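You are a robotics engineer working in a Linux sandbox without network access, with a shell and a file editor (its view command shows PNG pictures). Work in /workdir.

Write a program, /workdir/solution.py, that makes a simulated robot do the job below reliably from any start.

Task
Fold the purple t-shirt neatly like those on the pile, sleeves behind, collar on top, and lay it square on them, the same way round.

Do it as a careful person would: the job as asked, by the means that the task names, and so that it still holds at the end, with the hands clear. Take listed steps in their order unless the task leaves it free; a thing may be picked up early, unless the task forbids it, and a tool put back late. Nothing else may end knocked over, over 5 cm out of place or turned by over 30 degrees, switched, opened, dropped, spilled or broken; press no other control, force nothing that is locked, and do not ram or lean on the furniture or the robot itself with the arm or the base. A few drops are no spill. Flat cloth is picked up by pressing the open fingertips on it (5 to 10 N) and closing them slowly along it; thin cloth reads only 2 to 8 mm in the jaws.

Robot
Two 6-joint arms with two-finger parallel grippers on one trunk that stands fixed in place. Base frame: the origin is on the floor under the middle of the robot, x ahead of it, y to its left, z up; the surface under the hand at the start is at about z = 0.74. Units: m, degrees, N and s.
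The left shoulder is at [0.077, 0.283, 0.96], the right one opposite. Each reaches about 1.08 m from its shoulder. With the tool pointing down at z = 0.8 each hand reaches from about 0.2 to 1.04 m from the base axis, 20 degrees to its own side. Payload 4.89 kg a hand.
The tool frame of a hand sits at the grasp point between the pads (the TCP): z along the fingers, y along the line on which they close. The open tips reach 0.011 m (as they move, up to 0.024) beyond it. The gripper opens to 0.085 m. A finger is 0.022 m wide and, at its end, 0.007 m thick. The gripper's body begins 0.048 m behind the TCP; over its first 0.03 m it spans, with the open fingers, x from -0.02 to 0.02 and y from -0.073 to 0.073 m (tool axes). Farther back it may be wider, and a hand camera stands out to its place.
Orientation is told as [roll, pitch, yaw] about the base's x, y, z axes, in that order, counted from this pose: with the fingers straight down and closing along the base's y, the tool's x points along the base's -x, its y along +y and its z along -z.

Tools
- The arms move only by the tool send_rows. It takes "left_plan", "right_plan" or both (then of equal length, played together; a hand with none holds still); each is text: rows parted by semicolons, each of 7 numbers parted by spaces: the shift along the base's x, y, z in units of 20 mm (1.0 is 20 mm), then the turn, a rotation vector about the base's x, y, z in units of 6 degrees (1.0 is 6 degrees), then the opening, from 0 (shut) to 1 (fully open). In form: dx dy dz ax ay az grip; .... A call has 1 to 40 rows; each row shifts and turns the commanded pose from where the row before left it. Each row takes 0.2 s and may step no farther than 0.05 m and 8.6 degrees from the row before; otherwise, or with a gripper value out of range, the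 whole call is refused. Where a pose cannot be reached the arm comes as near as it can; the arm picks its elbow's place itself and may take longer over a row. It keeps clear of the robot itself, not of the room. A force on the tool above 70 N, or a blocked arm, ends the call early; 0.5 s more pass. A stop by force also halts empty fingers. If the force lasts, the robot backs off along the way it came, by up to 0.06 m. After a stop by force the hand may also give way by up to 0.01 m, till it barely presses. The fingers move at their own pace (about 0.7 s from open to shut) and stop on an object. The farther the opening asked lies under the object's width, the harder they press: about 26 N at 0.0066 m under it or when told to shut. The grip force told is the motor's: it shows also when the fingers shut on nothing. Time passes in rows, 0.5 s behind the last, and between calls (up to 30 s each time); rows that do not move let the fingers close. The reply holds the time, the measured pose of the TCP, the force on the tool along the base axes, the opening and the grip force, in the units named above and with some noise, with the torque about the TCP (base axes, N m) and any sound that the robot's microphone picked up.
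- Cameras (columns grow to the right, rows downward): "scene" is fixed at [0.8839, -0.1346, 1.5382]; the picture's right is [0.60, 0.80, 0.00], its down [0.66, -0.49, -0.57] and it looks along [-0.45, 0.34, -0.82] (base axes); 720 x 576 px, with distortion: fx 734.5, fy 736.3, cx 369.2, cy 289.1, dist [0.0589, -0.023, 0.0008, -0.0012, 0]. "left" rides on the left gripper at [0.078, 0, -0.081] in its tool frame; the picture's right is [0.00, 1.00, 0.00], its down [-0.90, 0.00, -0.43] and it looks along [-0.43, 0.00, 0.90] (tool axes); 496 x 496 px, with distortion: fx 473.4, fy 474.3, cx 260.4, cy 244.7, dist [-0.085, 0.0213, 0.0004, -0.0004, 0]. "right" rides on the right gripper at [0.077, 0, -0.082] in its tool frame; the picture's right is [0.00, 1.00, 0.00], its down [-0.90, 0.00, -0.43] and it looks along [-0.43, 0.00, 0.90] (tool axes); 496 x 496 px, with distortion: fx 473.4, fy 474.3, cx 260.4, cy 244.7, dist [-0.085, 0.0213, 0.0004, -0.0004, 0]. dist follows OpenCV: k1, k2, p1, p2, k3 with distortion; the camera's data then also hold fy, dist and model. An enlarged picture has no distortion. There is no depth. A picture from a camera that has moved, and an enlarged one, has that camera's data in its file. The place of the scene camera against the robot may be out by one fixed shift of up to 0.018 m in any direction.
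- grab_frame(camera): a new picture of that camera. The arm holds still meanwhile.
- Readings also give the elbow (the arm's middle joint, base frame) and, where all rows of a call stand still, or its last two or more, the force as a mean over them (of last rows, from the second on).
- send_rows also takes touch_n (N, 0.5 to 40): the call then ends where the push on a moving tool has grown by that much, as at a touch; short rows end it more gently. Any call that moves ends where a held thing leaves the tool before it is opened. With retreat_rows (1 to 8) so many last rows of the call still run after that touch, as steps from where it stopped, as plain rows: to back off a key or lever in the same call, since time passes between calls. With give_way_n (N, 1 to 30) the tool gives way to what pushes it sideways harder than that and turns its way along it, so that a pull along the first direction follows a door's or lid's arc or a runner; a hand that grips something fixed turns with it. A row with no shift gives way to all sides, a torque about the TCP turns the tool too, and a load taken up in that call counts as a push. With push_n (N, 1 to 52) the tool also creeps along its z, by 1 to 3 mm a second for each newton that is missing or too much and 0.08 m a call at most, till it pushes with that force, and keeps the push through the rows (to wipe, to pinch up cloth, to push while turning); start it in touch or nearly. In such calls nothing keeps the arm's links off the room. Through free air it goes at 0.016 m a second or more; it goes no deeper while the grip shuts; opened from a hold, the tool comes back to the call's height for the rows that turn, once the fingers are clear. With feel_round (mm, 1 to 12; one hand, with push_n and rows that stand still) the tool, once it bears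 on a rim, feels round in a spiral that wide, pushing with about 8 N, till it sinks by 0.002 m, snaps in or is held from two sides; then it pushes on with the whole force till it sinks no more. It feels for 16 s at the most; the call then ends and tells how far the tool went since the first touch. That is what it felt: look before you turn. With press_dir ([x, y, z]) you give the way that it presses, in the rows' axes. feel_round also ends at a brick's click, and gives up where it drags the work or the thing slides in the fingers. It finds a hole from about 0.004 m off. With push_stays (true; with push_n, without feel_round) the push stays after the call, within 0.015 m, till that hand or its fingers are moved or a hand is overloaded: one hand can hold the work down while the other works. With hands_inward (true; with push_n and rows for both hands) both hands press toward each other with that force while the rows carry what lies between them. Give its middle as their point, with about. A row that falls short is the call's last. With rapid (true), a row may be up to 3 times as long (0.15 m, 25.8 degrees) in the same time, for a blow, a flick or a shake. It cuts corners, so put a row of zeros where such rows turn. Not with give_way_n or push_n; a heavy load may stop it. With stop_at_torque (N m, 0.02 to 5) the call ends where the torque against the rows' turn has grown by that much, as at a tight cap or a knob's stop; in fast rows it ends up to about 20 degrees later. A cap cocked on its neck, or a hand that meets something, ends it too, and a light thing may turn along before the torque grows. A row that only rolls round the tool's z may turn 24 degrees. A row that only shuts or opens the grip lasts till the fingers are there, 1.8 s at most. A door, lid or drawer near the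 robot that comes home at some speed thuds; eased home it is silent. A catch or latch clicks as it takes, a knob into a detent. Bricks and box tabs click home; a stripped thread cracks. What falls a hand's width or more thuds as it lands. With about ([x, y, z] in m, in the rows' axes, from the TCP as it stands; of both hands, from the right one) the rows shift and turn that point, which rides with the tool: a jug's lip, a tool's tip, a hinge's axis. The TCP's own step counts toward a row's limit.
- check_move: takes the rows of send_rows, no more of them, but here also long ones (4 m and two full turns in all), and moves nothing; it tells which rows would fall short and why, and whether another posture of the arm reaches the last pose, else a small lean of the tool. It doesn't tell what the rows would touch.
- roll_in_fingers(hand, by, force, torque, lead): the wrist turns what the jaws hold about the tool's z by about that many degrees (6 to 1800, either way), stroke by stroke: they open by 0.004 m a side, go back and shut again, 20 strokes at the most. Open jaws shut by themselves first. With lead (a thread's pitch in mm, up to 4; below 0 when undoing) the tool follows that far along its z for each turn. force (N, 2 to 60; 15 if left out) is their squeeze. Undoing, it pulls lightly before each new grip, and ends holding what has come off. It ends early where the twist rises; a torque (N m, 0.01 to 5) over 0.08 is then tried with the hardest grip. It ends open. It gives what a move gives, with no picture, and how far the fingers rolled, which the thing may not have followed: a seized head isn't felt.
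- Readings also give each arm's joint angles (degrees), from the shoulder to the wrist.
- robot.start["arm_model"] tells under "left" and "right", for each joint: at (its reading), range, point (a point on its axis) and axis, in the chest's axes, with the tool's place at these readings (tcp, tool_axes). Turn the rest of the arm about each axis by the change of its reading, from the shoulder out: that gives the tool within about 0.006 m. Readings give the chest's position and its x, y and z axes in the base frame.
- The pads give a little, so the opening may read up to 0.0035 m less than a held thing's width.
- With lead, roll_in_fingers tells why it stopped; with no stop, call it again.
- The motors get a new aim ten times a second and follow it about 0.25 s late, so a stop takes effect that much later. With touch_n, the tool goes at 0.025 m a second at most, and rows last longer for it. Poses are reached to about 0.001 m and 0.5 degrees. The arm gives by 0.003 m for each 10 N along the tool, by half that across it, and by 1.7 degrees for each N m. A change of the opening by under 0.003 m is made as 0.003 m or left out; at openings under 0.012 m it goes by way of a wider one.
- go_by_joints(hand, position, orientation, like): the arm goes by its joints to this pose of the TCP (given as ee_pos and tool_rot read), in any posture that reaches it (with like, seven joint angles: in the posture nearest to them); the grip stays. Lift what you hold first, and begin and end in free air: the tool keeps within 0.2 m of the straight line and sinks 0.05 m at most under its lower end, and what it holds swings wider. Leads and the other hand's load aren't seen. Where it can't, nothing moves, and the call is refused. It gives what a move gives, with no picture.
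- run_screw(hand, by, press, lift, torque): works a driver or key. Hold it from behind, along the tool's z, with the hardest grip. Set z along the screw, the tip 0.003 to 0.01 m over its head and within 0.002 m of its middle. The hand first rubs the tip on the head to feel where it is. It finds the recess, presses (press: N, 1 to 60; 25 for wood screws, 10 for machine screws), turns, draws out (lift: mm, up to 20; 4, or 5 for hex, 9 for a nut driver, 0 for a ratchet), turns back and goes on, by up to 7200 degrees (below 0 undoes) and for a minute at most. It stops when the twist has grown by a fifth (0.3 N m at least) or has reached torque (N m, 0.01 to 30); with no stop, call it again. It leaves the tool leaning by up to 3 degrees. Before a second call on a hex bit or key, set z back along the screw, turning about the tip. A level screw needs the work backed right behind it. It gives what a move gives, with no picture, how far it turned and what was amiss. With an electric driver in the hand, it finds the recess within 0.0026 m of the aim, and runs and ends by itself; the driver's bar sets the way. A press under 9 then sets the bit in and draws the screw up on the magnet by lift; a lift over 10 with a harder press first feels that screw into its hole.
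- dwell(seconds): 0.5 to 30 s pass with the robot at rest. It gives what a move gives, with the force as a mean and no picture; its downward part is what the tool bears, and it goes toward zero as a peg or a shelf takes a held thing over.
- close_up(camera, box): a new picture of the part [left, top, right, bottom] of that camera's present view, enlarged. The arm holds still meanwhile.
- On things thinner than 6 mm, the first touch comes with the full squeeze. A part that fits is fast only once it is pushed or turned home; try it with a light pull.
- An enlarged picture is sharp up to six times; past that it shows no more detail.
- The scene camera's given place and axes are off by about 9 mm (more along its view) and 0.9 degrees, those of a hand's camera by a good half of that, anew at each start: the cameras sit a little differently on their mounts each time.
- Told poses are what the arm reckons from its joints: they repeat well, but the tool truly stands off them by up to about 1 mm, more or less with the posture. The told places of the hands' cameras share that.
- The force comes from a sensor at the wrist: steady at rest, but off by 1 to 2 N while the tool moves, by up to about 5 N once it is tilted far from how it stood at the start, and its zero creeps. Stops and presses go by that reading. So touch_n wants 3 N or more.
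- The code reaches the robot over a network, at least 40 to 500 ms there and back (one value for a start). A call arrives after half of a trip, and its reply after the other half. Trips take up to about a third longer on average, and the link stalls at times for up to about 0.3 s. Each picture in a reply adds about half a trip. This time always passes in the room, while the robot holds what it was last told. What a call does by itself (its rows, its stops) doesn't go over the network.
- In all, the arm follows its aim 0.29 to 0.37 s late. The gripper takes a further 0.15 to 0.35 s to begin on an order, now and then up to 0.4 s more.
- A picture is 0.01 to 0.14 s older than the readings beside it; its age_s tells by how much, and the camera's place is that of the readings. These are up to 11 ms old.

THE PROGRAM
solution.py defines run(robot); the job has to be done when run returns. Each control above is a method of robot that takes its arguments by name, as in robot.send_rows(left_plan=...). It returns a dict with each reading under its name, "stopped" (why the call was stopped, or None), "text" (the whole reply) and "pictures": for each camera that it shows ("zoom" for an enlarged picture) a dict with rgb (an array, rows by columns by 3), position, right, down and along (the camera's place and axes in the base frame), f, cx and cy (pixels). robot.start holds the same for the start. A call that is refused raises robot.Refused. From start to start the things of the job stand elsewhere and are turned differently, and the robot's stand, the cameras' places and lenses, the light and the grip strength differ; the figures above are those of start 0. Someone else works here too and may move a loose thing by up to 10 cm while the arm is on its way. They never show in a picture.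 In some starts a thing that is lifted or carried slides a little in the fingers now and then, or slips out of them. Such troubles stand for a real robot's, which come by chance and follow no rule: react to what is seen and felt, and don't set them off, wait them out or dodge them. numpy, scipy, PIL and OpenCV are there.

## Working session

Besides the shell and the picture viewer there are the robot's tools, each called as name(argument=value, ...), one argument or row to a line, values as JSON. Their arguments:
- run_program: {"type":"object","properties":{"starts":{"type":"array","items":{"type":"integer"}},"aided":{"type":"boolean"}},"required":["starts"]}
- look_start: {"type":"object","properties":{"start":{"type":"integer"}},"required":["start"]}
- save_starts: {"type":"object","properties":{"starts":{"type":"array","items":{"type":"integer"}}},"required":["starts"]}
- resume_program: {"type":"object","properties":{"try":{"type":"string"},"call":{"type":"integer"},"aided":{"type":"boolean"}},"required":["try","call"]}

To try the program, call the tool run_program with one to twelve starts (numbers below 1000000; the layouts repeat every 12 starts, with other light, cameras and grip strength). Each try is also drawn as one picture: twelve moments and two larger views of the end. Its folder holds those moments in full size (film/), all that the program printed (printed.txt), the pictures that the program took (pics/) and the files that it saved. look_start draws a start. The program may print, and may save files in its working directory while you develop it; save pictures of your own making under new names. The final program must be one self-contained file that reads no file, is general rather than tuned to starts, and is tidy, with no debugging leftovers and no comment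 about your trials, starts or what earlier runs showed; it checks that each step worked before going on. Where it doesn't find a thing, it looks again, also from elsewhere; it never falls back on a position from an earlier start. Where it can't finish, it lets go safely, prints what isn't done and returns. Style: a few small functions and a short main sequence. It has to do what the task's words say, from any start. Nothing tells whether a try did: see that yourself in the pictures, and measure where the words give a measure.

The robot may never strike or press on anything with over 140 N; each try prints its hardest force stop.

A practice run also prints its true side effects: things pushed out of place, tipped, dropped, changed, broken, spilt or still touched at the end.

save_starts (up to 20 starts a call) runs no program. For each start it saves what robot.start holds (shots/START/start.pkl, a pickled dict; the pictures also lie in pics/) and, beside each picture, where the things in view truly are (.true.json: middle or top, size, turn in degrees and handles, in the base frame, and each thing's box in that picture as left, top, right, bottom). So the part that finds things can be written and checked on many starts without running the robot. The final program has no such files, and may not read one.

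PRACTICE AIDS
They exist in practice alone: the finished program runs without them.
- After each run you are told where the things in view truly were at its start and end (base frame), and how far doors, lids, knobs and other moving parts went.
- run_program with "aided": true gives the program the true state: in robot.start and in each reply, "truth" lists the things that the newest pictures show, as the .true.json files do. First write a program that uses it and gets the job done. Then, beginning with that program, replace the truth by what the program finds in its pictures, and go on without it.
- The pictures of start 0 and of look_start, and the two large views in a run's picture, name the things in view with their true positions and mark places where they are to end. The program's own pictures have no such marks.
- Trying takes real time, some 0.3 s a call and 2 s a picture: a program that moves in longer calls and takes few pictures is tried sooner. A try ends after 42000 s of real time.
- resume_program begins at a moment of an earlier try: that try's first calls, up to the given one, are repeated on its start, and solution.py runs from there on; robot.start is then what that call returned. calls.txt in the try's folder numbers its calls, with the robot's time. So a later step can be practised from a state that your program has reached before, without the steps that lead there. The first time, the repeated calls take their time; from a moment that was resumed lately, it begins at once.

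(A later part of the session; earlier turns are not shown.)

```bash
cd /workdir/dev; cat p1_motion.py; cat var3.py hooks.py build.sh
```

```text
"""Spread the loose purple t-shirt, fold it like those on the pile and lay it on them."""
import itertools
from collections import namedtuple

import cv2
import numpy as np
from scipy.ndimage import binary_fill_holes, gaussian_filter1d
from scipy.optimize import least_squares
from scipy.spatial.transform import Rotation

HANDS = ("left", "right")
SIDE = {"left": 1, "right": -1}
SHOULDER = {hand: np.array([0.06, 0.42 * SIDE[hand], 0.96]) for hand in HANDS}
UP = np.array([0.0, 0.0, 1.0])
TABLE = 0.74
TIPS = 0.024        # how far nearly shut fingertips reach beyond the TCP
STROKE = 0.085      # opening of the jaws at grip 1
REACH = 0.805       # longest distance from shoulder to wrist that is asked of an arm


class Mishap(Exception):
    """A step did not have the effect that it should have."""


def unit(v):
    return np.asarray(v, float) / np.linalg.norm(v)


def left_of(v):
    return np.array([-v[1], v[0]])


def bearing(v):
    return np.degrees(np.arctan2(v[1], v[0]))


def heading(degrees):
    return np.array([np.cos(np.radians(degrees)), np.sin(np.radians(degrees))])


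# ------------------------------------------------------------------ arms

def pose(xy, z, yaw, grip, tilt=(0, 0)):
    """Pose of the fingertips. They lean from straight down toward `tilt`, by its length in degrees."""
    return np.array([xy[0], xy[1], z, yaw, tilt[0], tilt[1], grip], float)


def turn_of(p):
    return Rotation.from_rotvec([p[5], -p[4], 0], degrees=True) * Rotation.from_euler("z", p[3], degrees=True)


def tcp_of(p):
    return p[:3] + turn_of(p).apply(TIPS * UP)


def raised(p, by):
    return p + [0, 0, by, 0, 0, 0, 0]


def shifted(p, by):
    return p + [*by, 0, 0, 0, 0, 0]


def gripping(p, grip):
    return np.append(p[:6], grip)


def arm_span(hand, p):
    """Distance from the shoulder to the first wrist joint at this pose."""
    fingers = turn_of(p).apply(-UP)
    wrist = tcp_of(p) - 0.242 * fingers - SHOULDER[hand]
    offset = np.degrees(np.arcsin(min(1.0, 0.134 / np.linalg.norm(wrist[:2]))))
    normal = np.append(left_of(heading(bearing(wrist) + SIDE[hand] * offset)), 0)
    wrist -= 0.1 * unit(np.cross(fingers, normal))
    return np.linalg.norm(wrist - normal * (wrist @ normal))


def leaned(hand, p):
    """The pose with the fingers leaning outward as little as it takes to reach it, else the nearest one."""
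    p, outward = p.copy(), unit(p[:2] - SHOULDER[hand][:2])
    while arm_span(hand, p) > REACH:
        p += [0, 0, 0, 0, *outward, 0] if p[4:6] @ outward < 58 else [*-0.001 * outward, 0, 0, 0, 0, 0]
    return p


class Arms:
    """Moves the hands through poses and keeps the latest readings."""

    def __init__(self, robot):
        self.robot, self.readings = robot, dict(robot.start)
        self.grip = dict.fromkeys(HANDS, 1.0)

    def at(self, hand):
        turn = Rotation.from_euler("xyz", self.readings[hand + "_tool_rot"], degrees=True)
        fingers = turn.apply(-UP)
        place = self.readings[hand + "_ee_pos"] + TIPS * fingers
        tilt = fingers[:2] * np.degrees(1 / np.sinc(np.arccos(min(1.0, -fingers[2])) / np.pi))
        p = pose(place, place[2], 0, self.grip[hand], tilt)
        p[3] = (turn_of(p).inv() * turn).as_rotvec(degrees=True)[2]
        return p

    def holds(self, hand):
        return self.grip[hand] == 0 and self.readings[hand + "_gripper_width"] > 0.0008

    def move(self, paths, step=0.046, **options):
        """Take the hands together through their lists of poses, each leg in one row or more."""
        rows = {hand: [self.at(hand)] for hand in paths}
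        for leg in zip(*paths.values()):
            legs = {hand: (rows[hand][-1], goal) for hand, goal in zip(paths, leg)}
            count = max(1, *(int(np.ceil(np.linalg.norm(b[:3] - a[:3]) / step)) for a, b in legs.values()))
            for count in range(count, count + 80):
                part = {hand: [leaned(hand, p) for p in np.linspace(a, b, count + 1)[1:]]
                        for hand, (a, b) in legs.items()}
                if all(np.linalg.norm(np.diff([rows[hand][-1]] + part[hand], axis=0)[:, 3:6], axis=1).max() < 8.2
                       for hand in paths):
                    break
            for hand in paths:
                rows[hand] += part[hand]
        for first in range(0, len(rows[hand]) - 1, 40):
            plans = {hand + "_plan": self.plan(rows[hand][first:first + 41]) for hand in paths}
            self.readings.update(self.robot.send_rows(**plans, **options))
            self.grip.update({hand: rows[hand][first:first + 41][-1][6] for hand in paths})
            stopped = self.readings["stopped"]
            if stopped and "as much as was asked" in stopped:
                return
            if stopped:
                raise Mishap(stopped)
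        if any(np.linalg.norm(self.at(hand)[:3] - rows[hand][-1][:3]) > 0.03 for hand in paths):
            raise Mishap("a hand fell short of its goal")

    @staticmethod
    def plan(poses):
        rows = [[*(tcp_of(b) - tcp_of(a)) / 0.02, *(turn_of(b) * turn_of(a).inv()).as_rotvec(degrees=True) / 6, b[6]]
                for a, b in zip(poses, poses[1:])]
        return "; ".join(" ".join(f"{v:.4f}" for v in row) for row in rows)


k = K % 12
ROUNDS, ATTEMPTS = 4, 2
LAY_WIPE = [0.035, 0.02][k % 3 == 2]
FOLD_WIPE = 0.03
KEEP_LEAN = 1
SIDE_TILT = [0, 25][k % 2]
SIDE_SLANT = [0, 0, 8, 8][k % 4]
SLEEVE_SLOPE, SLEEVE_SHORT = [(0.45, 0.02), (0.45, 0.008), (0.15, 0.02)][k // 4]
COLLAR_BITE, COLLAR_SLANT = [(0.04, 18), (0.05, 16)][k % 3 == 0]
_note = note
def note(*a):
    _note(*a)
    if a[0] in ("over", "laid") or a[0] == "missed":
        for cam in HANDS: ARMS[0].robot.grab_frame(camera=cam)


# ---- dev hooks
import re, os, json, time, traceback
K = int(os.getcwd().split("start")[-1]) if "start" in os.getcwd() else 0
LOG = open("log.txt", "a")
STAGE = ["init"]
def note(*a):
    if a[0] not in ("measure", "final"): STAGE[0] = str(a[0]) + (str(a[1]) if len(a) > 1 and isinstance(a[1], int) else "")
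    print("##", re.sub(r"(\.\d{3})\d+", r"\1", " ".join(" ".join(str(x) for x in a).split())).replace("array", "").replace("np.float64", ""), file=LOG, flush=True)
class Spy:
    def __init__(s, robot):
        s.robot, s.start, s.n, s.t0, s.Refused = robot, robot.start, 0, time.time(), robot.Refused
        s.truth = None; s.st = dict(robot.start)
    def __getattr__(s, name):
        def call(**kw):
            r = getattr(s.robot, name)(**kw); s.n += 1; s.st.update(r); st = s.st
            if name == "grab_frame":
                cam = kw["camera"]; pic = r["pictures"][cam]; tag = f"v{s.n:03d}_{STAGE[0]}_{cam}"
                t = [t for t in (r.get("truth") or []) if t.get("name") == "purple t-shirt"]
                extra = {"truth": r.get("truth")}
                if cam != "scene":
                    extra.update(hand_pose=ARMS[0].at(cam).tolist(), width=st[cam + "_gripper_width"], error=CAMS[0].error[cam].tolist())
                cv2.imwrite(tag + ".png", pic["rgb"][:, :, ::-1])
                json.dump({**{k: (v.tolist() if hasattr(v, "tolist") else v) for k, v in pic.items() if k != "rgb"}, **extra}, open(tag + ".json", "w"))
                print(f"[{s.n} {tag}]", t and {k: t[0].get(k) for k in ("own_corners", "neck", "lies_open")}, file=LOG, flush=True)
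            else:
                n = len((kw.get("left_plan") or kw.get("right_plan") or "").split(";"))
                print(f"[{s.n} {name[:4]}{n} t={st['clock']} real={time.time()-s.t0:.0f}]", *[f"{h[0]}: {np.round(st[h+'_ee_pos'],3).tolist()} {np.round(st[h+'_tool_rot']).astype(int).tolist()} F={st[h+'_wrist_force']} w={st[h+'_gripper_width']}" for h in HANDS if h + "_plan" in kw], r.get("stopped") or "", file=LOG, flush=True)
            return r
        return call
ARMS, CAMS, TABLES = [], [], []
_t = Table.__init__
def _ti(self, c): TABLES.append(self); _t(self, c)
Table.__init__ = _ti
_a, _c, _run = Arms.__init__, Cameras.__init__, run
def _ai(self, robot): _a(self, robot); ARMS.append(self)
def _ci(self, arms): _c(self, arms); CAMS.append(self)
Arms.__init__, Cameras.__init__ = _ai, _ci
def run(robot):
    try:
        _run(Spy(robot))
    except Exception:
        traceback.print_exc(file=LOG); LOG.flush(); print(traceback.format_exc()[-300:])
#!/bin/sh
# build.sh [extra dev files...]
cd /workdir/dev
{ cat p1_motion.py; printf '\n\n'; cat p2_vision.py p3_task.py; for f in "$@"; do cat $f; done; } > ../solution.py
python3 -m py_compile ../solution.py; rm -rf ../__pycache__
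```

```bash
cd /workdir/dev; cat p3_task.py
```

```text
# ------------------------------------------------------------------ looking

PARK = {hand: pose((0.42, 0.42 * SIDE[hand]), 1.13, 0, 1) for hand in HANDS}


def view_pose(hand, target, height, back, yaw):
    """The pose from which a hand's camera looks at a place on the table."""
    target = np.append(target, TABLE)
    eye = target + np.append(-back * heading(yaw), height)
    while True:
        sight = target - eye
        tilt = np.degrees(np.arctan(sight[:2] / -sight[2])) - 25.5 * heading(yaw)
        p = pose(eye, eye[2], yaw, 1, tilt)
        p[:3] -= turn_of(p).apply((-0.078, 0, 0.081 + TIPS))
        if arm_span(hand, p) < REACH:
            return p
        eye = eye + 0.01 * unit(SHOULDER[hand] + (0.2, 0, 0.3) - eye)


class Cameras:
    """Takes pictures with the hand cameras, corrected for the way they sit on their mounts."""

    def __init__(self, arms):
        self.arms, self.error = arms, dict.fromkeys(HANDS, np.zeros(6))

    def grab(self, hand):
        picture = self.arms.robot.grab_frame(camera=hand)["pictures"][hand]
        free = finger_mask(picture, self.arms.at(hand), self.arms.readings[hand + "_gripper_width"])
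        return corrected(dict(picture, free=free), self.error[hand])

    def look(self, target, hand=None, height=0.6, back=0.1, yaw=0):
        hand = hand or ("left" if target[1] > -0.08 else "right")
        poses = dict(PARK, **{hand: view_pose(hand, target, height, back, yaw)})
        if hand == "left" and target[1] < -0.08:
            poses["right"] = pose((0.42, target[1] - 0.36), 1.13, 0, 1)
        self.arms.move({name: [p] for name, p in poses.items()})
        return self.grab(hand)

    def calibrate(self, target):
        for hand in HANDS:
            views = ((0.58, 0.05, 0), (0.36, 0.1, 55), (0.33, 0.22, 0), (0.36, 0.1, -55), (0.33, 0, 0))
            error, support = mounting_error([self.look(target, hand, *view) for view in views])
            if support > 60:
                self.error[hand] = self.error[hand] + error

    def survey(self, pictures, height, ignore=None):
        """A map from these pictures and from more of wherever purple cloth runs out of sight."""
        pictures = list(pictures)
        for _ in range(4):
            view = mosaic(pictures, height)
            cloth = solid(view.purple if ignore is None else view.purple & ~ignore)
            cut = blobs(cloth & grown(~view.seen, 0.004), 0.00003)
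            if not cut:
                break
            pictures.append(self.look(points_of(cut[0]).mean(axis=0)))
        return mosaic(pictures, height)


class Table:
    """Knows where the pile and the free work space are, and finds the loose shirt."""

    def __init__(self, cameras):
        self.cameras, self.pile, self.pile_top = cameras, None, TABLE + 0.03
        pictures = []
        for targets in ([(0.58, 0.28), (0.58, -0.28)], [(0.8, 0.1), (0.6, 0.55), (0.75, -0.5)]):
            pictures += [cameras.look(target, height=0.68, back=0.16) for target in targets]
            view = cameras.survey(pictures, self.pile_top)
            self.pile = self.pile_in(view)
            shirt = self.shirt_in(view) if self.pile else None
            if shirt is not None:
                break
        else:
            raise Mishap("the loose shirt and the pile were not both found")
        self.shirt_place = points_of(shirt).mean(axis=0)
        cameras.calibrate(self.shirt_place)
        self.pile_top = self.print_over_pile()[1] or self.pile_top
        self.find_pile()
        view = mosaic([cameras.look(target, height=0.68, back=0.16) for target in [(0.55, 0.28), (0.55, -0.1)]], TABLE)
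        self.near = self.shirt_place[0] - table_edge(view, self.shirt_place, (-1, 0))
        self.left = self.shirt_place[1] + table_edge(view, self.shirt_place, (0, 1))

    @staticmethod
    def pile_in(view):
        found = [read_folded(view, flower) for flower in flowers(view, solid(view.purple))]
        pile, fill = max(found, key=lambda item: item[1], default=(None, 0))
        return pile if fill > 0.9 else None

    def pile_mask(self, margin):
        return grown(filled(self.pile.outline()), margin)

    def shirt_in(self, view):
        return next(iter(blobs(solid(view.purple & ~self.pile_mask(0.025)), 0.012)), None)

    def print_over_pile(self):
        """Place and height of the topmost flower at the pile, from two sights of it."""
        pictures = [self.cameras.look(self.pile.frame.origin, "right", 0.45, back) for back in (0.22, 0.02)]
        views = [top_view(picture, self.pile_top) for picture in pictures]
        marks = [flowers(view, self.pile_mask(0.08) & solid(view.purple)) for view in views]
        if not all(marks):
            return None, None
        slopes = [(mark[0] - picture["position"][:2]) / (picture["position"][2] - self.pile_top)
                  for mark, picture in zip(marks, pictures)]
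        rise = (marks[0][0] - marks[1][0]) @ (slopes[0] - slopes[1]) / np.sum((slopes[0] - slopes[1]) ** 2)
        return marks[1][0] - rise * slopes[1], self.pile_top + rise

    def view_of_pile(self, rise):
        return top_view(self.cameras.look(self.pile.frame.origin, "right", 0.45, 0.02), self.pile_top + rise)

    def find_pile(self):
        """Measure the pile where it is now."""
        for height in (0.45, 0.65):
            picture = self.cameras.look(self.pile.frame.origin, "right", height, 0.02)
            pile = self.pile_in(top_view(picture, self.pile_top - 0.003))
            if pile:
                self.pile = pile
                return
        raise Mishap("the pile is not to be seen")

    def site(self):
        """Where the hem is to lie when the shirt is spread beside the pile, its collar toward the robot."""
        x = max(self.near + 0.475, 0.82)
        rim = points_of(self.pile_mask(0.05))
        clear = np.max(rim[:, 1] + np.where(rim[:, 0] < x - 0.23, 0.22, HALF_WIDTH))
        return np.array([x, min(max(clear, 0.04), self.left - 0.24)])

    def find_shirt(self, height=0.005):
        for target in (self.shirt_place, self.site() + (-0.25, 0.15), self.site() + (-0.25, -0.3)):
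            view = self.cameras.survey([self.cameras.look(target)], TABLE + height, self.pile_mask(0.045))
            shirt = self.shirt_in(view)
            if shirt is not None:
                self.shirt_place = points_of(shirt).mean(axis=0)
                return view, shirt
        raise Mishap("the shirt is out of sight")


# ------------------------------------------------------------------ handling cloth

OPENING = 0.038     # with which the fingertips are set on thin cloth
HANG = TABLE + 0.45

Grasp = namedtuple("Grasp", "pose sweep")


def grasp_at(hand, xy, yaw, opening=OPENING):
    """Fingertips on the table, leaning and turned as far as the reach needs, but so that both stay level."""
    for turn in sorted(range(-60, 61, 10), key=abs):
        for tilt in sorted(range(-36, 37, 2), key=abs):
            p = pose(xy, TABLE + 0.011 * abs(np.sin(np.radians(tilt))), yaw + turn, opening / STROKE, tilt * heading(yaw + turn))
            if arm_span(hand, raised(p, 0.03)) < REACH:
                return Grasp(p, np.zeros(2))
    raise Mishap("the cloth is out of reach")


def edge_grasp(hand, edge, inward, about_yaw, bite=0.021, opening=OPENING, slant=0):
    """One finger stays on the cloth, `bite` from its edge; the other sweeps the edge up against it."""
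    yaw = about_yaw + (bearing(inward) - about_yaw) % 180 - 90
    p = grasp_at(hand, edge + (bite - opening / 2) * inward, yaw, opening).pose
    p[4:6] += slant * inward
    return Grasp(raised(p, opening / 2 * np.sin(np.radians(slant))), (opening / 2 - 0.004) * inward)


def pinch(arms, grasps):
    """Press the open fingertips on the cloth and close them slowly along it; a hand that misses bites deeper."""
    arms.move({hand: [raised(grasp.pose, 0.16)] for hand, grasp in grasps.items()})
    shares = [0] * 4 + list(np.linspace(0, 1, 8)[1:]) + [1, 1]
    for deeper in (0, 0.5):
        arms.move({hand: [raised(shifted(grasp.pose, deeper * grasp.sweep), z) for z in (0.035, 0.007)]
                   for hand, grasp in grasps.items()})
        arms.move({hand: [arms.at(hand) + [*share * grasp.sweep, 0, 0.8 * (i % 2), 0, 0, -share * arms.grip[hand]]
                          for i, share in enumerate(shares)] for hand, grasp in grasps.items()}, push_n=7)
        grasps = {hand: grasp for hand, grasp in grasps.items() if not arms.holds(hand)}
        if not grasps:
            return
        note("missed", list(grasps))
        arms.move({hand: [gripping(raised(arms.at(hand), 0.03), grasp.pose[6])] for hand, grasp in grasps.items()})
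    raise Mishap("the fingers did not catch the cloth")


def check_hold(arms, hands):
    if not all(arms.holds(hand) for hand in hands):
        raise Mishap("the cloth has slipped from the fingers")


def let_go(arms, wipes):
    """Open the hands and wipe the edges that stood in their jaws down flat, along the given ways."""
    check_hold(arms, wipes)
    paths = {}
    for hand, wipe in wipes.items():
        opened = shifted(gripping(arms.at(hand), 0.3), 0.011 * unit(wipe))
        wiped = shifted(opened, wipe)
        paths[hand] = [opened, opened, wiped, raised(wiped, 0.02), raised(wiped, 0.04)]
    arms.move(paths, 0.022)
    arms.move({hand: [raised(arms.at(hand), 0.12)] for hand in wipes})


def put_down(arms, table):
    """Lay down whatever the hands still hold, on the free space, and take them clear."""
    held = [hand for hand in HANDS if arms.holds(hand)]
    arms.move({hand: [gripping(raised(arms.at(hand), max(0, z - arms.at(hand)[2])), 0 if hand in held else 0.5) for z in (0, 1.0)]
               for hand in HANDS})
    if held:
        across = {hand: 0.08 * SIDE[hand] * (len(held) - 1) for hand in held}
        arms.move({hand: [pose(table.site() + (along, across[hand]), z, 0, 0) if hand in held else PARK[hand]
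                          for along, z in ((-0.42, HANG), (-0.1, TABLE + 0.03))] for hand in HANDS})
        arms.move({hand: [gripping(raised(arms.at(hand), z), 0.6) for z in (0, 0.2)] for hand in held})
        table.shirt_place = table.site() - (0.25, 0)
    arms.move({hand: [PARK[hand]] for hand in HANDS})


# ------------------------------------------------------------------ spreading

def hand_line(places):
    """By how much the line from the right hand's place to the left one's is turned from the base's y."""
    return (bearing(places[0] - places[1]) + 90) % 360 - 180


def lay_out(arms, table, places, run):
    """Lift the shirt by two places, stretch it between the hands and drape it along a run on the table."""
    yaw, gap = hand_line(places), np.linalg.norm(places[0] - places[1])
    pinch(arms, {hand: grasp_at(hand, place, yaw) for hand, place in zip(HANDS, places)})

    def carry(stations, **options):
        arms.move({hand: [pose((x, y) + SIDE[hand] * width / 2 * heading(angle + 90), z, angle, 0)
                          for x, y, z, angle, width in stations] for hand in HANDS}, **options)

    def station(along, z, width):
        return (*run.world((along, 0)), z, bearing(run.axis), width)

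    width = min(gap, 0.38) - 0.015
    carry(np.linspace((*np.mean(places, axis=0), TABLE + 0.1, yaw, gap - 0.005), station(0.12, HANG, width), 6))
    carry([station(0.12, HANG, 0.4)], touch_n=3)
    check_hold(arms, HANDS)
    width = np.linalg.norm(arms.at("left")[:2] - arms.at("right")[:2]) - 0.002
    carry([station(0, HANG - 0.015, width), station(0.4, TABLE + 0.036, width), station(0.46, TABLE + 0.011, width)])
    let_go(arms, {hand: LAY_WIPE * SIDE[hand] * left_of(run.axis) + 0.005 * run.axis for hand in HANDS})
    table.shirt_place = run.world((0.25, 0))


def face_up(view, shirt):
    return np.sum(shirt & ~view.purple & ~grown(~shirt, 0.01)) * CELL ** 2 > 0.0008


def hem_places(hem, front_up):
    """Where the left and the right hand take the hem so that the shirt comes down on its face, if they can."""
    places = [corner.place + 0.015 * corner.inward for corner in hem.corners][::1 if front_up else -1]
    near = all(np.linalg.norm(place - SHOULDER[hand][:2]) < 1.02 for hand, place in zip(HANDS, places))
    return places if near and abs(hand_line(places)) < 118 else None


def tip_places(shirt, hem):
    """Two sharp tips far from each other, and from the hem if that is known."""
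    tips = corners(outline(shirt))
    upper = [tip for tip in tips if hem and hem.frame.local(tip.place)[0] > 0.24]
    pairs = list(itertools.combinations(upper if len(upper) > 1 else tips, 2))
    if not pairs:
        raise Mishap("the shirt shows no tips to lift it by")
    pair = max(pairs, key=lambda pair: np.linalg.norm(pair[0].place - pair[1].place) - 0.001 * (pair[0].angle + pair[1].angle))
    return sorted((tip.place + 0.021 * tip.inward for tip in pair), key=lambda place: -place[1])


def spread(arms, table):
    """Drape the shirt until it lies flat on its face with its collar toward the robot."""
    for attempt in range(ROUNDS):
        view, shirt = table.find_shirt()
        hem = next((hem for hem in hems(view, shirt) if hem.score > 0.85), None)
        note("spread", attempt, hem and np.round(hem[2:], 3), hem and round(bearing(hem.frame.axis)), face_up(view, shirt))
        if hem and hem.fit > 0.85 and hem.frame.axis[0] < -0.96 and not face_up(view, shirt):
            return shirt_frame(shirt, hem.frame), shirt
        places = hem and hem_places(hem, face_up(view, shirt))
        if places:
            lay_out(arms, table, places, Frame(table.site() - (0.46, 0), heading(0)))
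        else:
            lay_out(arms, table, tip_places(shirt, hem), Frame(table.site() - (0.435, 0.19), heading(58)))
    raise Mishap("the shirt did not come to lie flat")


# ------------------------------------------------------------------ folding

def collar_of(shirt, frame):
    points = points_of(shirt)
    along = frame.local(points)[:, 0]
    return points[along > along.max() - 0.03].mean(axis=0)


def shirt_frame(shirt, frame):
    """The frame from the middle of the hem through the middles of the body and the collar."""
    points = points_of(shirt)[::3]
    waist = points[abs(frame.local(points)[:, 0] - 0.11) < 0.08].mean(axis=0)
    frame = Frame(waist, unit(collar_of(shirt, frame) - waist))
    return Frame(frame.world((np.percentile(frame.local(points)[:, 0], 0.6), 0)), frame.axis)


def edge_at(local, across, share):
    """Where cloth ends along the shirt (share near 0: the hem's end, near 100: the collar's) at a place across it."""
    along = local[abs(local[:, 1] - across) < 0.011, 0]
    if len(along) < 100:
        raise Mishap("the shirt is folded too narrow")
    return np.percentile(along, share)


def turn_over(arms, grasps, goals, height, tilt):
    """Pinch the cloth and carry it over in a low arch to the goals."""
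    pinch(arms, grasps)
    paths = {}
    for hand, goal in goals.items():
        start = arms.at(hand)
        way = goal - start[:2]
        end = pose(goal, TABLE + height, start[3], 0, KEEP_LEAN * grasps[hand].pose[4:6] - tilt * unit(way))
        paths[hand] = [raised(start + (end - start) * (1 - np.cos(turn)) / 2, 0.36 * np.linalg.norm(way) * np.sin(turn))
                       for turn in np.linspace(0, np.pi, 11)[1:]]
    arms.move(paths)
    let_go(arms, dict.fromkeys(grasps, FOLD_WIPE * unit(way)))


def fold_side(arms, frame, shirt, side, half_width):
    """Fold one side with its sleeve onto the back: the left hand takes the hem's corner, the right one the sleeve."""
    rim = frame.local(outline(shirt)) * (1, side)
    inward = -side * left_of(frame.axis)
    edges = {"left": rim[np.argmax(np.where(abs(rim[:, 0] - 0.018) < 0.004, rim[:, 1], -1))],
             "right": rim[np.argmax(rim @ (SLEEVE_SLOPE, 1))] - (0.012, 0)}
    short = {"left": 0.008, "right": SLEEVE_SHORT}
    grasps = {hand: edge_grasp(hand, frame.world(edge * (1, side)), inward, 0, slant=SIDE_SLANT) for hand, edge in edges.items()}
    goals = {hand: frame.world((edge[0], side * (2 * half_width - edge[1] + short[hand]))) for hand, edge in edges.items()}
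    note("side", side, edges, goals, frame)
    turn_over(arms, grasps, goals, 0.016, SIDE_TILT)


def fold_hem(arms, frame, shirt, length):
    """Fold the lower half onto the back of the upper one."""
    local = frame.local(points_of(shirt))
    top = np.percentile(local[:, 0], 99.9)
    low, high = (np.percentile(local[abs(local[:, 0] - along) < 0.02, 1], [99, 1]).mean() for along in (0.03, 0.36))
    grasps, goals = {}, {}
    for hand in HANDS:
        across = -0.068 * SIDE[hand]
        hem = edge_at(local, low + across, 0.7)
        grasps[hand] = edge_grasp(hand, frame.world((hem, low + across)), frame.axis, -90 * SIDE[hand])
        goals[hand] = frame.world((2 * (top - length) - hem - 0.035, high + across))
    note("hem", top, low, high, goals, frame)
    turn_over(arms, grasps, goals, 0.022, 0)


def measure(shirt, frame, lengths, widths):
    """The box around the folded shirt, which has to be of about these sizes and to fill it."""
    box, length, width = box_around(points_of(shirt)[::5], frame.axis, 10)
    fill = shirt.sum() * CELL ** 2 / (length * width)
    note("measure", np.round([length, width, fill, bearing(box.axis)], 3), box.local(collar_of(shirt, box)).round(3))
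    if not (lengths[0] < length < lengths[1] and widths[0] < width < widths[1] and fill > 0.8):
        raise Mishap("a fold is not neat")
    return Pile(box, length, width)


def fold(arms, table, frame, shirt):
    """Fold the sides in and the hem up; returns the folded shirt's box and mask."""
    length, width = table.pile.length + 0.012, table.pile.width + 0.002
    for side in (1, -1):
        collar = collar_of(shirt, frame)
        fold_side(arms, frame, shirt, side, width / 2)
        shirt = table.find_shirt(0.008)[1]
        frame = Frame(frame.origin + collar_of(shirt, frame) - collar, frame.axis)
    measure(shirt, frame, (0.38, 0.47), (width - 0.035, width + 0.04))
    fold_hem(arms, frame, shirt, length)
    shirt = table.find_shirt(0.012)[1]
    return measure(shirt, frame, (length - 0.04, length + 0.04), (width - 0.035, width + 0.04)), shirt


# ------------------------------------------------------------------ stacking

def stack(arms, table, folded, shirt):
    """Lift the folded shirt by its shoulders with all its layers, and drape it on the pile, face up."""
    box, pile = folded.frame, table.pile.frame
    local, grasps, paths = box.local(points_of(shirt)), {}, {}
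    for hand in HANDS:
        across = SIDE[hand] * (folded.width / 2 - 0.019)
        edge = edge_at(local, -across, 99)
        hang = edge + folded.length / 2 - COLLAR_BITE
        drape = [(0.3 * hang, 0.5 * hang), (0.55 * hang, hang + 0.01), (0.7 * hang, hang + 0.085)]
        lean = leaned(hand, pose(pile.world((hang - folded.length / 2, across)), table.pile_top + 0.03, 0, 0))[4:6] @ left_of(pile.axis)
        turn = 90 * SIDE[hand] * (1 if abs(lean) > 20 else -1)
        grasp = edge_grasp(hand, box.world((edge, -across)), -box.axis, turn, COLLAR_BITE, COLLAR_BITE + 0.007, COLLAR_SLANT)
        grasps[hand] = grasp._replace(pose=grasp.pose + [0, 0, 0.011 * abs(np.sin(np.radians(lean))), 0, *-lean * left_of(box.axis), 0])
        paths[hand] = [pose(box.world((edge - COLLAR_BITE - along, -across)), TABLE + z, grasp.pose[3], 0, -lean * left_of(box.axis))
                       for along, z in drape]
        drape = [(-0.02, hang + 0.05), (-0.02, hang), (0.03, hang - 0.02), (0.5 * hang + 0.01, 0.65 * hang + 0.01),
                 (0.8 * hang + 0.005, 0.3 * hang + 0.015), (hang + 0.008, 0.03)]
        paths[hand] += [pose(pile.world((along - folded.length / 2, across)), table.pile_top + z, bearing(pile.axis) + turn, 0,
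                             lean * left_of(pile.axis)) for along, z in drape]
    note("stack", grasps)
    pinch(arms, grasps)
    arms.move({hand: path[:4] for hand, path in paths.items()})
    check_hold(arms, HANDS)
    note("over")
    arms.move({hand: path[4:] for hand, path in paths.items()}, 0.025)
    note("laid")
    let_go(arms, dict.fromkeys(HANDS, (COLLAR_BITE + 0.015) * pile.axis))


def check_stack(table):
    """The shirt has to lie on the pile with its print up, and within the pile's outline."""
    note("done")
    flower, top = table.print_over_pile()
    view = table.view_of_pile(0.02)
    cloth = max(blobs(solid(view.purple), 0.001), key=lambda blob: np.sum(blob & table.pile_mask(0)))
    local = table.pile.frame.local(points_of(cloth))
    note("final", flower is not None and (table.pile.frame.local(flower).round(3), round(top - table.pile_top, 3)), local.min(axis=0).round(3), local.max(axis=0).round(3))
    table.cameras.look(table.pile.frame.origin, "right", 0.27, 0.18)
    table.cameras.look(table.pile.frame.origin, "right", 0.27, 0.18, 70)


def run(robot):
    arms = Arms(robot)
    table = Table(Cameras(arms))
    note("table", table.pile, table.pile_top, table.near, table.left, table.site())
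    for attempt in range(ATTEMPTS):
        try:
            folded, shirt = fold(arms, table, *spread(arms, table))
            table.find_pile()
            stack(arms, table, folded, shirt)
            check_stack(table)
            return
        except Mishap as mishap:
            note("mishap", mishap)
            put_down(arms, table)
            if arms.readings["clock"] > 140:
                table.find_shirt()
                return
```

```bash
cd /workdir/dev; cat p2_vision.py
```

```text
# ------------------------------------------------------------------ cameras

CELL = 0.001                        # maps of the table: rows run along x, columns along y
ORIGIN = np.array([0.1, -1.15])
MAP_SHAPE = (1150, 1950)

View = namedtuple("View", "rgb seen purple")


def places(cells):
    return ORIGIN + CELL * np.asarray(cells, float)


def cells(points):
    return np.clip(np.round((np.asarray(points) - ORIGIN) / CELL).astype(int), 0, np.array(MAP_SHAPE) - 1)


def grown(mask, margin):
    return cv2.distanceTransform(np.uint8(~mask), cv2.DIST_L2, 3) <= margin / CELL


def filled(polygon):
    return cv2.fillPoly(np.zeros(MAP_SHAPE, np.uint8), [np.int32(cells(polygon)[:, ::-1])], 1) > 0


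def axes(picture):
    return np.array([picture["right"], picture["down"], picture["along"]])


def lens(picture):
    matrix = [[picture["f"], 0, picture["cx"]], [0, picture["fy"], picture["cy"]], [0, 0, 1]]
    return np.array(matrix), np.asarray(picture["dist"], float)


def corrected(picture, error):
    """The picture with its camera shifted and turned in its own axes."""
    right, down, along = Rotation.from_rotvec(error[3:]).as_matrix() @ axes(picture)
    return dict(picture, position=picture["position"] + error[:3] @ axes(picture), right=right, down=down, along=along)


def finger_mask(picture, hand_pose, width):
    """The pixels that the fingers leave free."""
    free = np.zeros(picture["rgb"].shape[:2], np.uint8)
    free[2:-2, 2:-2] = 255
    tip = TIPS + 0.003 - 0.013 * (width / STROKE) ** 2
    for side in (-1, 1):
        box = [(x, side * (width / 2 + y), -z) for x in (-0.014, 0.014)
               for y, z in ((-0.003, tip), (0.014, tip), (-0.003, -0.03), (0.05, -0.02))]
        rays = (turn_of(hand_pose).apply(box) + tcp_of(hand_pose) - picture["position"]) @ axes(picture).T
        pixels = (rays / rays[:, 2:]) @ lens(picture)[0][:2].T
        cv2.fillConvexPoly(free, cv2.convexHull(np.int32(pixels)), 0)
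    return free


def top_view(picture, height):
    """The picture as a map of the level plane at this height."""
    to_ray = axes(picture) @ np.column_stack([(0, CELL, 0), (CELL, 0, 0), np.append(ORIGIN, height) - picture["position"]])
    u, v = cv2.initUndistortRectifyMap(*lens(picture), None, np.linalg.inv(to_ray), MAP_SHAPE[::-1], cv2.CV_32FC1)
    red, green, blue = cv2.split(np.log(cv2.GaussianBlur(np.float32(picture["rgb"]), (0, 0), 0.8) + 6))
    magenta = red + blue - 2 * green
    magenta -= np.percentile(magenta[(picture["free"] > 0) & (green >= np.percentile(green[picture["free"] > 0], 70))], 30)
    purple = np.float32((magenta > 0.2) & (blue > red - 0.25))
    seen = cv2.remap(picture["free"], u, v, cv2.INTER_LINEAR) == 255
    return View(cv2.remap(picture["rgb"], u, v, cv2.INTER_CUBIC), seen, seen & (cv2.remap(purple, u, v, cv2.INTER_LINEAR) > 0.5))


def mosaic(pictures, height):
    """One map from several pictures; the earlier ones count where they overlap."""
    rgb, seen, purple = top_view(pictures[0], height)
    for picture in pictures[1:]:
        view = top_view(picture, height)
        new, shared = view.seen & ~seen, view.seen & seen
        gain = (rgb[shared].sum() + 1) / (view.rgb[shared].sum() + 1)
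        rgb[new], seen[new], purple[new] = np.minimum(view.rgb[new] * gain, 255), True, view.purple[new]
    return View(rgb, seen, purple)


def features(picture):
    grey = cv2.GaussianBlur(cv2.cvtColor(picture["rgb"], cv2.COLOR_RGB2GRAY), (0, 0), 0.7)
    sift = cv2.SIFT_create(1500, contrastThreshold=0.02, enable_precise_upscale=True)
    keys, descriptors = sift.detectAndCompute(cv2.createCLAHE(3, (4, 4)).apply(grey), picture["free"])
    rays = cv2.undistortPoints(np.array([[key.pt] for key in keys]), *lens(picture))[:, 0]
    return np.column_stack([rays, np.ones(len(rays))]), descriptors


def crossing(a, b, rays_a, rays_b):
    """By how much matched rays of two pictures miss each other, where, and how far off."""
    da, db, base = rays_a @ axes(a), rays_b @ axes(b), b["position"] - a["position"]
    normal = np.cross(da, db)
    size = np.linalg.norm(normal, axis=1)
    along_a, along_b = (np.sum(np.cross(base, d) * normal, axis=1) / size ** 2 for d in (db, da))
    return normal @ base / size, a["position"] + da * along_a[:, None], np.hypot(along_a, along_b)


def mounting_error(pictures):
    """The correction of a hand camera that makes its pictures agree, and how many matches bear it out."""
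    found, pairs = [features(picture) for picture in pictures], []
    for i, j in itertools.combinations(range(len(pictures)), 2):
        matches = [(a.queryIdx, a.trainIdx) for a, b in cv2.BFMatcher().knnMatch(found[i][1], found[j][1], 2)
                   if a.distance < 0.8 * b.distance]
        if matches:
            rays_a, rays_b = (found[k][0][index] for k, index in zip((i, j), np.transpose(matches)))
            miss, point, distance = crossing(pictures[i], pictures[j], rays_a, rays_b)
            good = (abs(miss) < 0.025) & (abs(point[:, 2] - TABLE - 0.03) < 0.09)
            pairs.append((i, j, rays_a[good], rays_b[good], pictures[i]["f"] / distance[good]))
    spread = np.repeat([0.004, 0.008], 3)

    def misses(x):
        moved = [corrected(picture, x * spread) for picture in pictures]
        return np.concatenate([crossing(moved[i], moved[j], a, b)[0] * scale for i, j, a, b, scale in pairs] + [x / 2])

    fit = least_squares(misses, least_squares(misses, np.zeros(6), loss="soft_l1").x, loss="cauchy", f_scale=0.5)
    return fit.x * spread, np.sum(abs(fit.fun) < 1)


# ------------------------------------------------------------------ shapes on the table

class Frame(namedtuple("Frame", "origin axis")):
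    """Coordinates on the table: along a shirt toward its collar, and to the left of that."""

    def world(self, local):
        return self.origin + np.asarray(local) @ [self.axis, left_of(self.axis)]

    def local(self, world):
        return (np.asarray(world) - self.origin) @ np.transpose([self.axis, left_of(self.axis)])


class Pile(namedtuple("Pile", "frame length width")):
    def outline(self):
        return self.frame.world(np.array([(-1, -1), (-1, 1), (1, 1), (1, -1)]) * (self.length / 2, self.width / 2))


def blobs(mask, least):
    """The connected parts of a mask with at least this area, the largest first."""
    _, labels, stats, _ = cv2.connectedComponentsWithStats(np.uint8(mask))
    areas = stats[:, cv2.CC_STAT_AREA] * CELL ** 2
    return [labels == i for i in np.argsort(-areas) if i and areas[i] >= least]


def solid(mask):
    """The mask without specks and holes."""
    mask = cv2.morphologyEx(np.uint8(mask), cv2.MORPH_OPEN, np.ones((3, 3), np.uint8))
    outlines = cv2.findContours(mask, cv2.RETR_EXTERNAL, cv2.CHAIN_APPROX_NONE)[0]
    return cv2.drawContours(np.zeros_like(mask), [c for c in outlines if len(c) > 150], -1, 1, -1) > 0


def points_of(mask):
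    return places(np.argwhere(mask))


def outline(mask):
    """The rim of a blob, counterclockwise, a point every 2 mm."""
    rim = max(cv2.findContours(np.uint8(mask), cv2.RETR_EXTERNAL, cv2.CHAIN_APPROX_NONE)[0], key=len)
    rim = gaussian_filter1d(places(rim[:, 0, ::-1]), 2, axis=0, mode="wrap")
    rim = rim if cv2.contourArea(np.float32(rim), oriented=True) > 0 else rim[::-1]
    run = np.append(0, np.cumsum(np.linalg.norm(np.diff(rim, axis=0), axis=1)))
    return np.column_stack([np.interp(np.arange(0, run[-1], 0.002), run, c) for c in rim.T])


def flowers(view, region):
    """The orange centres of the prints within a region."""
    red, green, blue = cv2.split(np.float32(view.rgb) + 6)
    orange = region & (red > 2 * blue) & (green > 1.4 * blue)
    return [points_of(blob).mean(axis=0) for blob in blobs(orange, 0.00008)]


def print_on(view, cloth):
    """The white print on a piece of cloth."""
    _, green, blue = cv2.split(cv2.GaussianBlur(np.float32(view.rgb), (0, 0), 1.5) + 6)
    return (green / blue > 1.13 * np.median((green / blue)[cloth & view.purple])) & ~grown(~cloth, 0.006)


def box_around(points, axis, swing):
    """The tightest box around points whose length lies within `swing` degrees of `axis`."""
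    best = None
    for angle in bearing(axis) + np.arange(-swing, swing + 0.1, 0.5):
        low, high = np.percentile(Frame(np.zeros(2), heading(angle)).local(points), [0.5, 99.5], axis=0)
        if best is None or np.prod(high - low) < best[0]:
            best = np.prod(high - low), Frame(Frame(np.zeros(2), heading(angle)).world((low + high) / 2), heading(angle)), high - low
    return best[1], *best[2]


def read_folded(view, flower):
    """The folded shirt around a flower, as a Pile, and how well it fills its box."""
    cloth = solid(view.purple)
    light = points_of(print_on(view, cloth & grown(filled([flower]), 0.12))) - flower
    script = light[abs(np.linalg.norm(light, axis=1) - 0.072) < 0.022]
    if len(script) < 50:
        return None, 0
    frame = Frame(flower, -unit(script.mean(axis=0)))
    points = points_of(cloth)[::7]
    for margin in (0.02, 0.008):
        local = frame.local(points)
        near = (abs(local[:, 0] - 0.03) < 0.115 + margin) & (abs(local[:, 1]) < 0.095 + margin)
        box, length, width = box_around(points[near], frame.axis, 12)
        frame = Frame(flower, box.axis)
    return Pile(box, length, width), near.sum() * 7 * CELL ** 2 / (length * width)


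def table_edge(view, start, direction):
    """How far the table goes from a point, along the base's x or y: to the first sharp straight edge."""
    level = np.log(cv2.GaussianBlur(np.float32(view.rgb).mean(axis=2), (0, 0), 1.5) + 6)
    level[~view.seen | grown(view.purple, 0.02)] = np.nan
    run = np.arange(0, 0.9, 0.002)
    grid = np.stack(np.meshgrid(run, np.arange(-0.2, 0.2, 0.004), indexing="ij"), axis=-1)
    rows, columns = np.moveaxis(cells(Frame(start, np.asarray(direction, float)).world(grid)), -1, 0)
    steps = level[rows[:-5], columns[:-5]] - level[rows[5:], columns[5:]]
    for distance, step, seen in zip(run, steps, view.seen[rows, columns]):
        step = step[~np.isnan(step)]
        if seen.mean() < 0.1 or len(step) > 20 and np.median(step) > 0.3:
            break
    return distance + 0.005


# ------------------------------------------------------------------ reading the loose shirt

LENGTH, HALF_WIDTH = 0.43, 0.155
HALF_SHAPE = [(0, HALF_WIDTH), (0.255, HALF_WIDTH), (0.25, 0.19), (0.335, 0.23), (0.39, 0.118), (LENGTH, 0.05), (0.415, 0.02)]
SHAPE = np.array(HALF_SHAPE + [(a, -b) for a, b in reversed(HALF_SHAPE)])

Corner = namedtuple("Corner", "index place inward angle")
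Hem = namedtuple("Hem", "corners frame span fit score")


def corners(rim):
    """The convex corners of a rim."""
    back, ahead = (np.roll(rim, shift, axis=0) - rim for shift in (14, -14))
    angle = (bearing(back.T) - bearing(ahead.T)) % 360
    sharpest = np.min([np.roll(angle, shift) for shift in range(-12, 13)], axis=0)
    return [Corner(i, rim[i], heading(bearing(ahead[i]) + angle[i] / 2), angle[i])
            for i in np.flatnonzero((angle == sharpest) & (angle < 152))]


def stitching(view, rim):
    """For each point of a rim, how clearly a thin dark line runs beside it as on a hem."""
    grey = np.log(np.float32(view.rgb).mean(axis=2) + 6)
    along = np.roll(rim, -5, axis=0) - np.roll(rim, 5, axis=0)
    inward = left_of(along.T).T / np.linalg.norm(along, axis=1)[:, None]
    depths = np.arange(0.005, 0.0285, 0.001)
    rows, columns = np.moveaxis(np.float32((rim[:, None] + depths[:, None] * inward[:, None] - ORIGIN) / CELL), -1, 0)
    band = gaussian_filter1d(cv2.remap(grey, columns, rows, cv2.INTER_LINEAR), 4, axis=0, mode="wrap")
    dips = np.minimum(band[:, :-8], band[:, 8:]) - band[:, 4:-4]
    return np.clip(dips[:, 2:-3].max(axis=1) / 0.05, 0, 1)


def overlap(mask, frame, shape=SHAPE):
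    model = filled(frame.world(shape))
    return np.sum(mask & model) / np.sum(mask | model)


def hems(view, shirt):
    """Pairs of corners that could be the ends of the hem, the likeliest first."""
    rim = outline(shirt)
    stitches, found = stitching(view, rim), []
    for a, b in itertools.permutations(corners(rim), 2):
        span, between = np.linalg.norm(b.place - a.place), (a.index + np.arange((b.index - a.index) % len(rim))) % len(rim)
        if 0.17 < span < 0.335 and 0.002 * len(between) < min(0.37, 1.35 * span):
            frame = Frame((a.place + b.place) / 2, left_of(unit(b.place - a.place)))
            fit, hollow = overlap(shirt, frame), frame.local(rim[between])[:, 0].max()
            score = fit + 0.5 * stitches[between].mean() - 5 * hollow - 0.5 * max(0, 0.29 - span)
            found.append(Hem((a, b), frame, span, fit, score))
    return sorted(found, key=lambda hem: -hem.score)
```

```bash
cd /workdir/dev && ./build.sh hooks.py var3.py && wc -l ../solution.py
```

```text
887 ../solution.py
```

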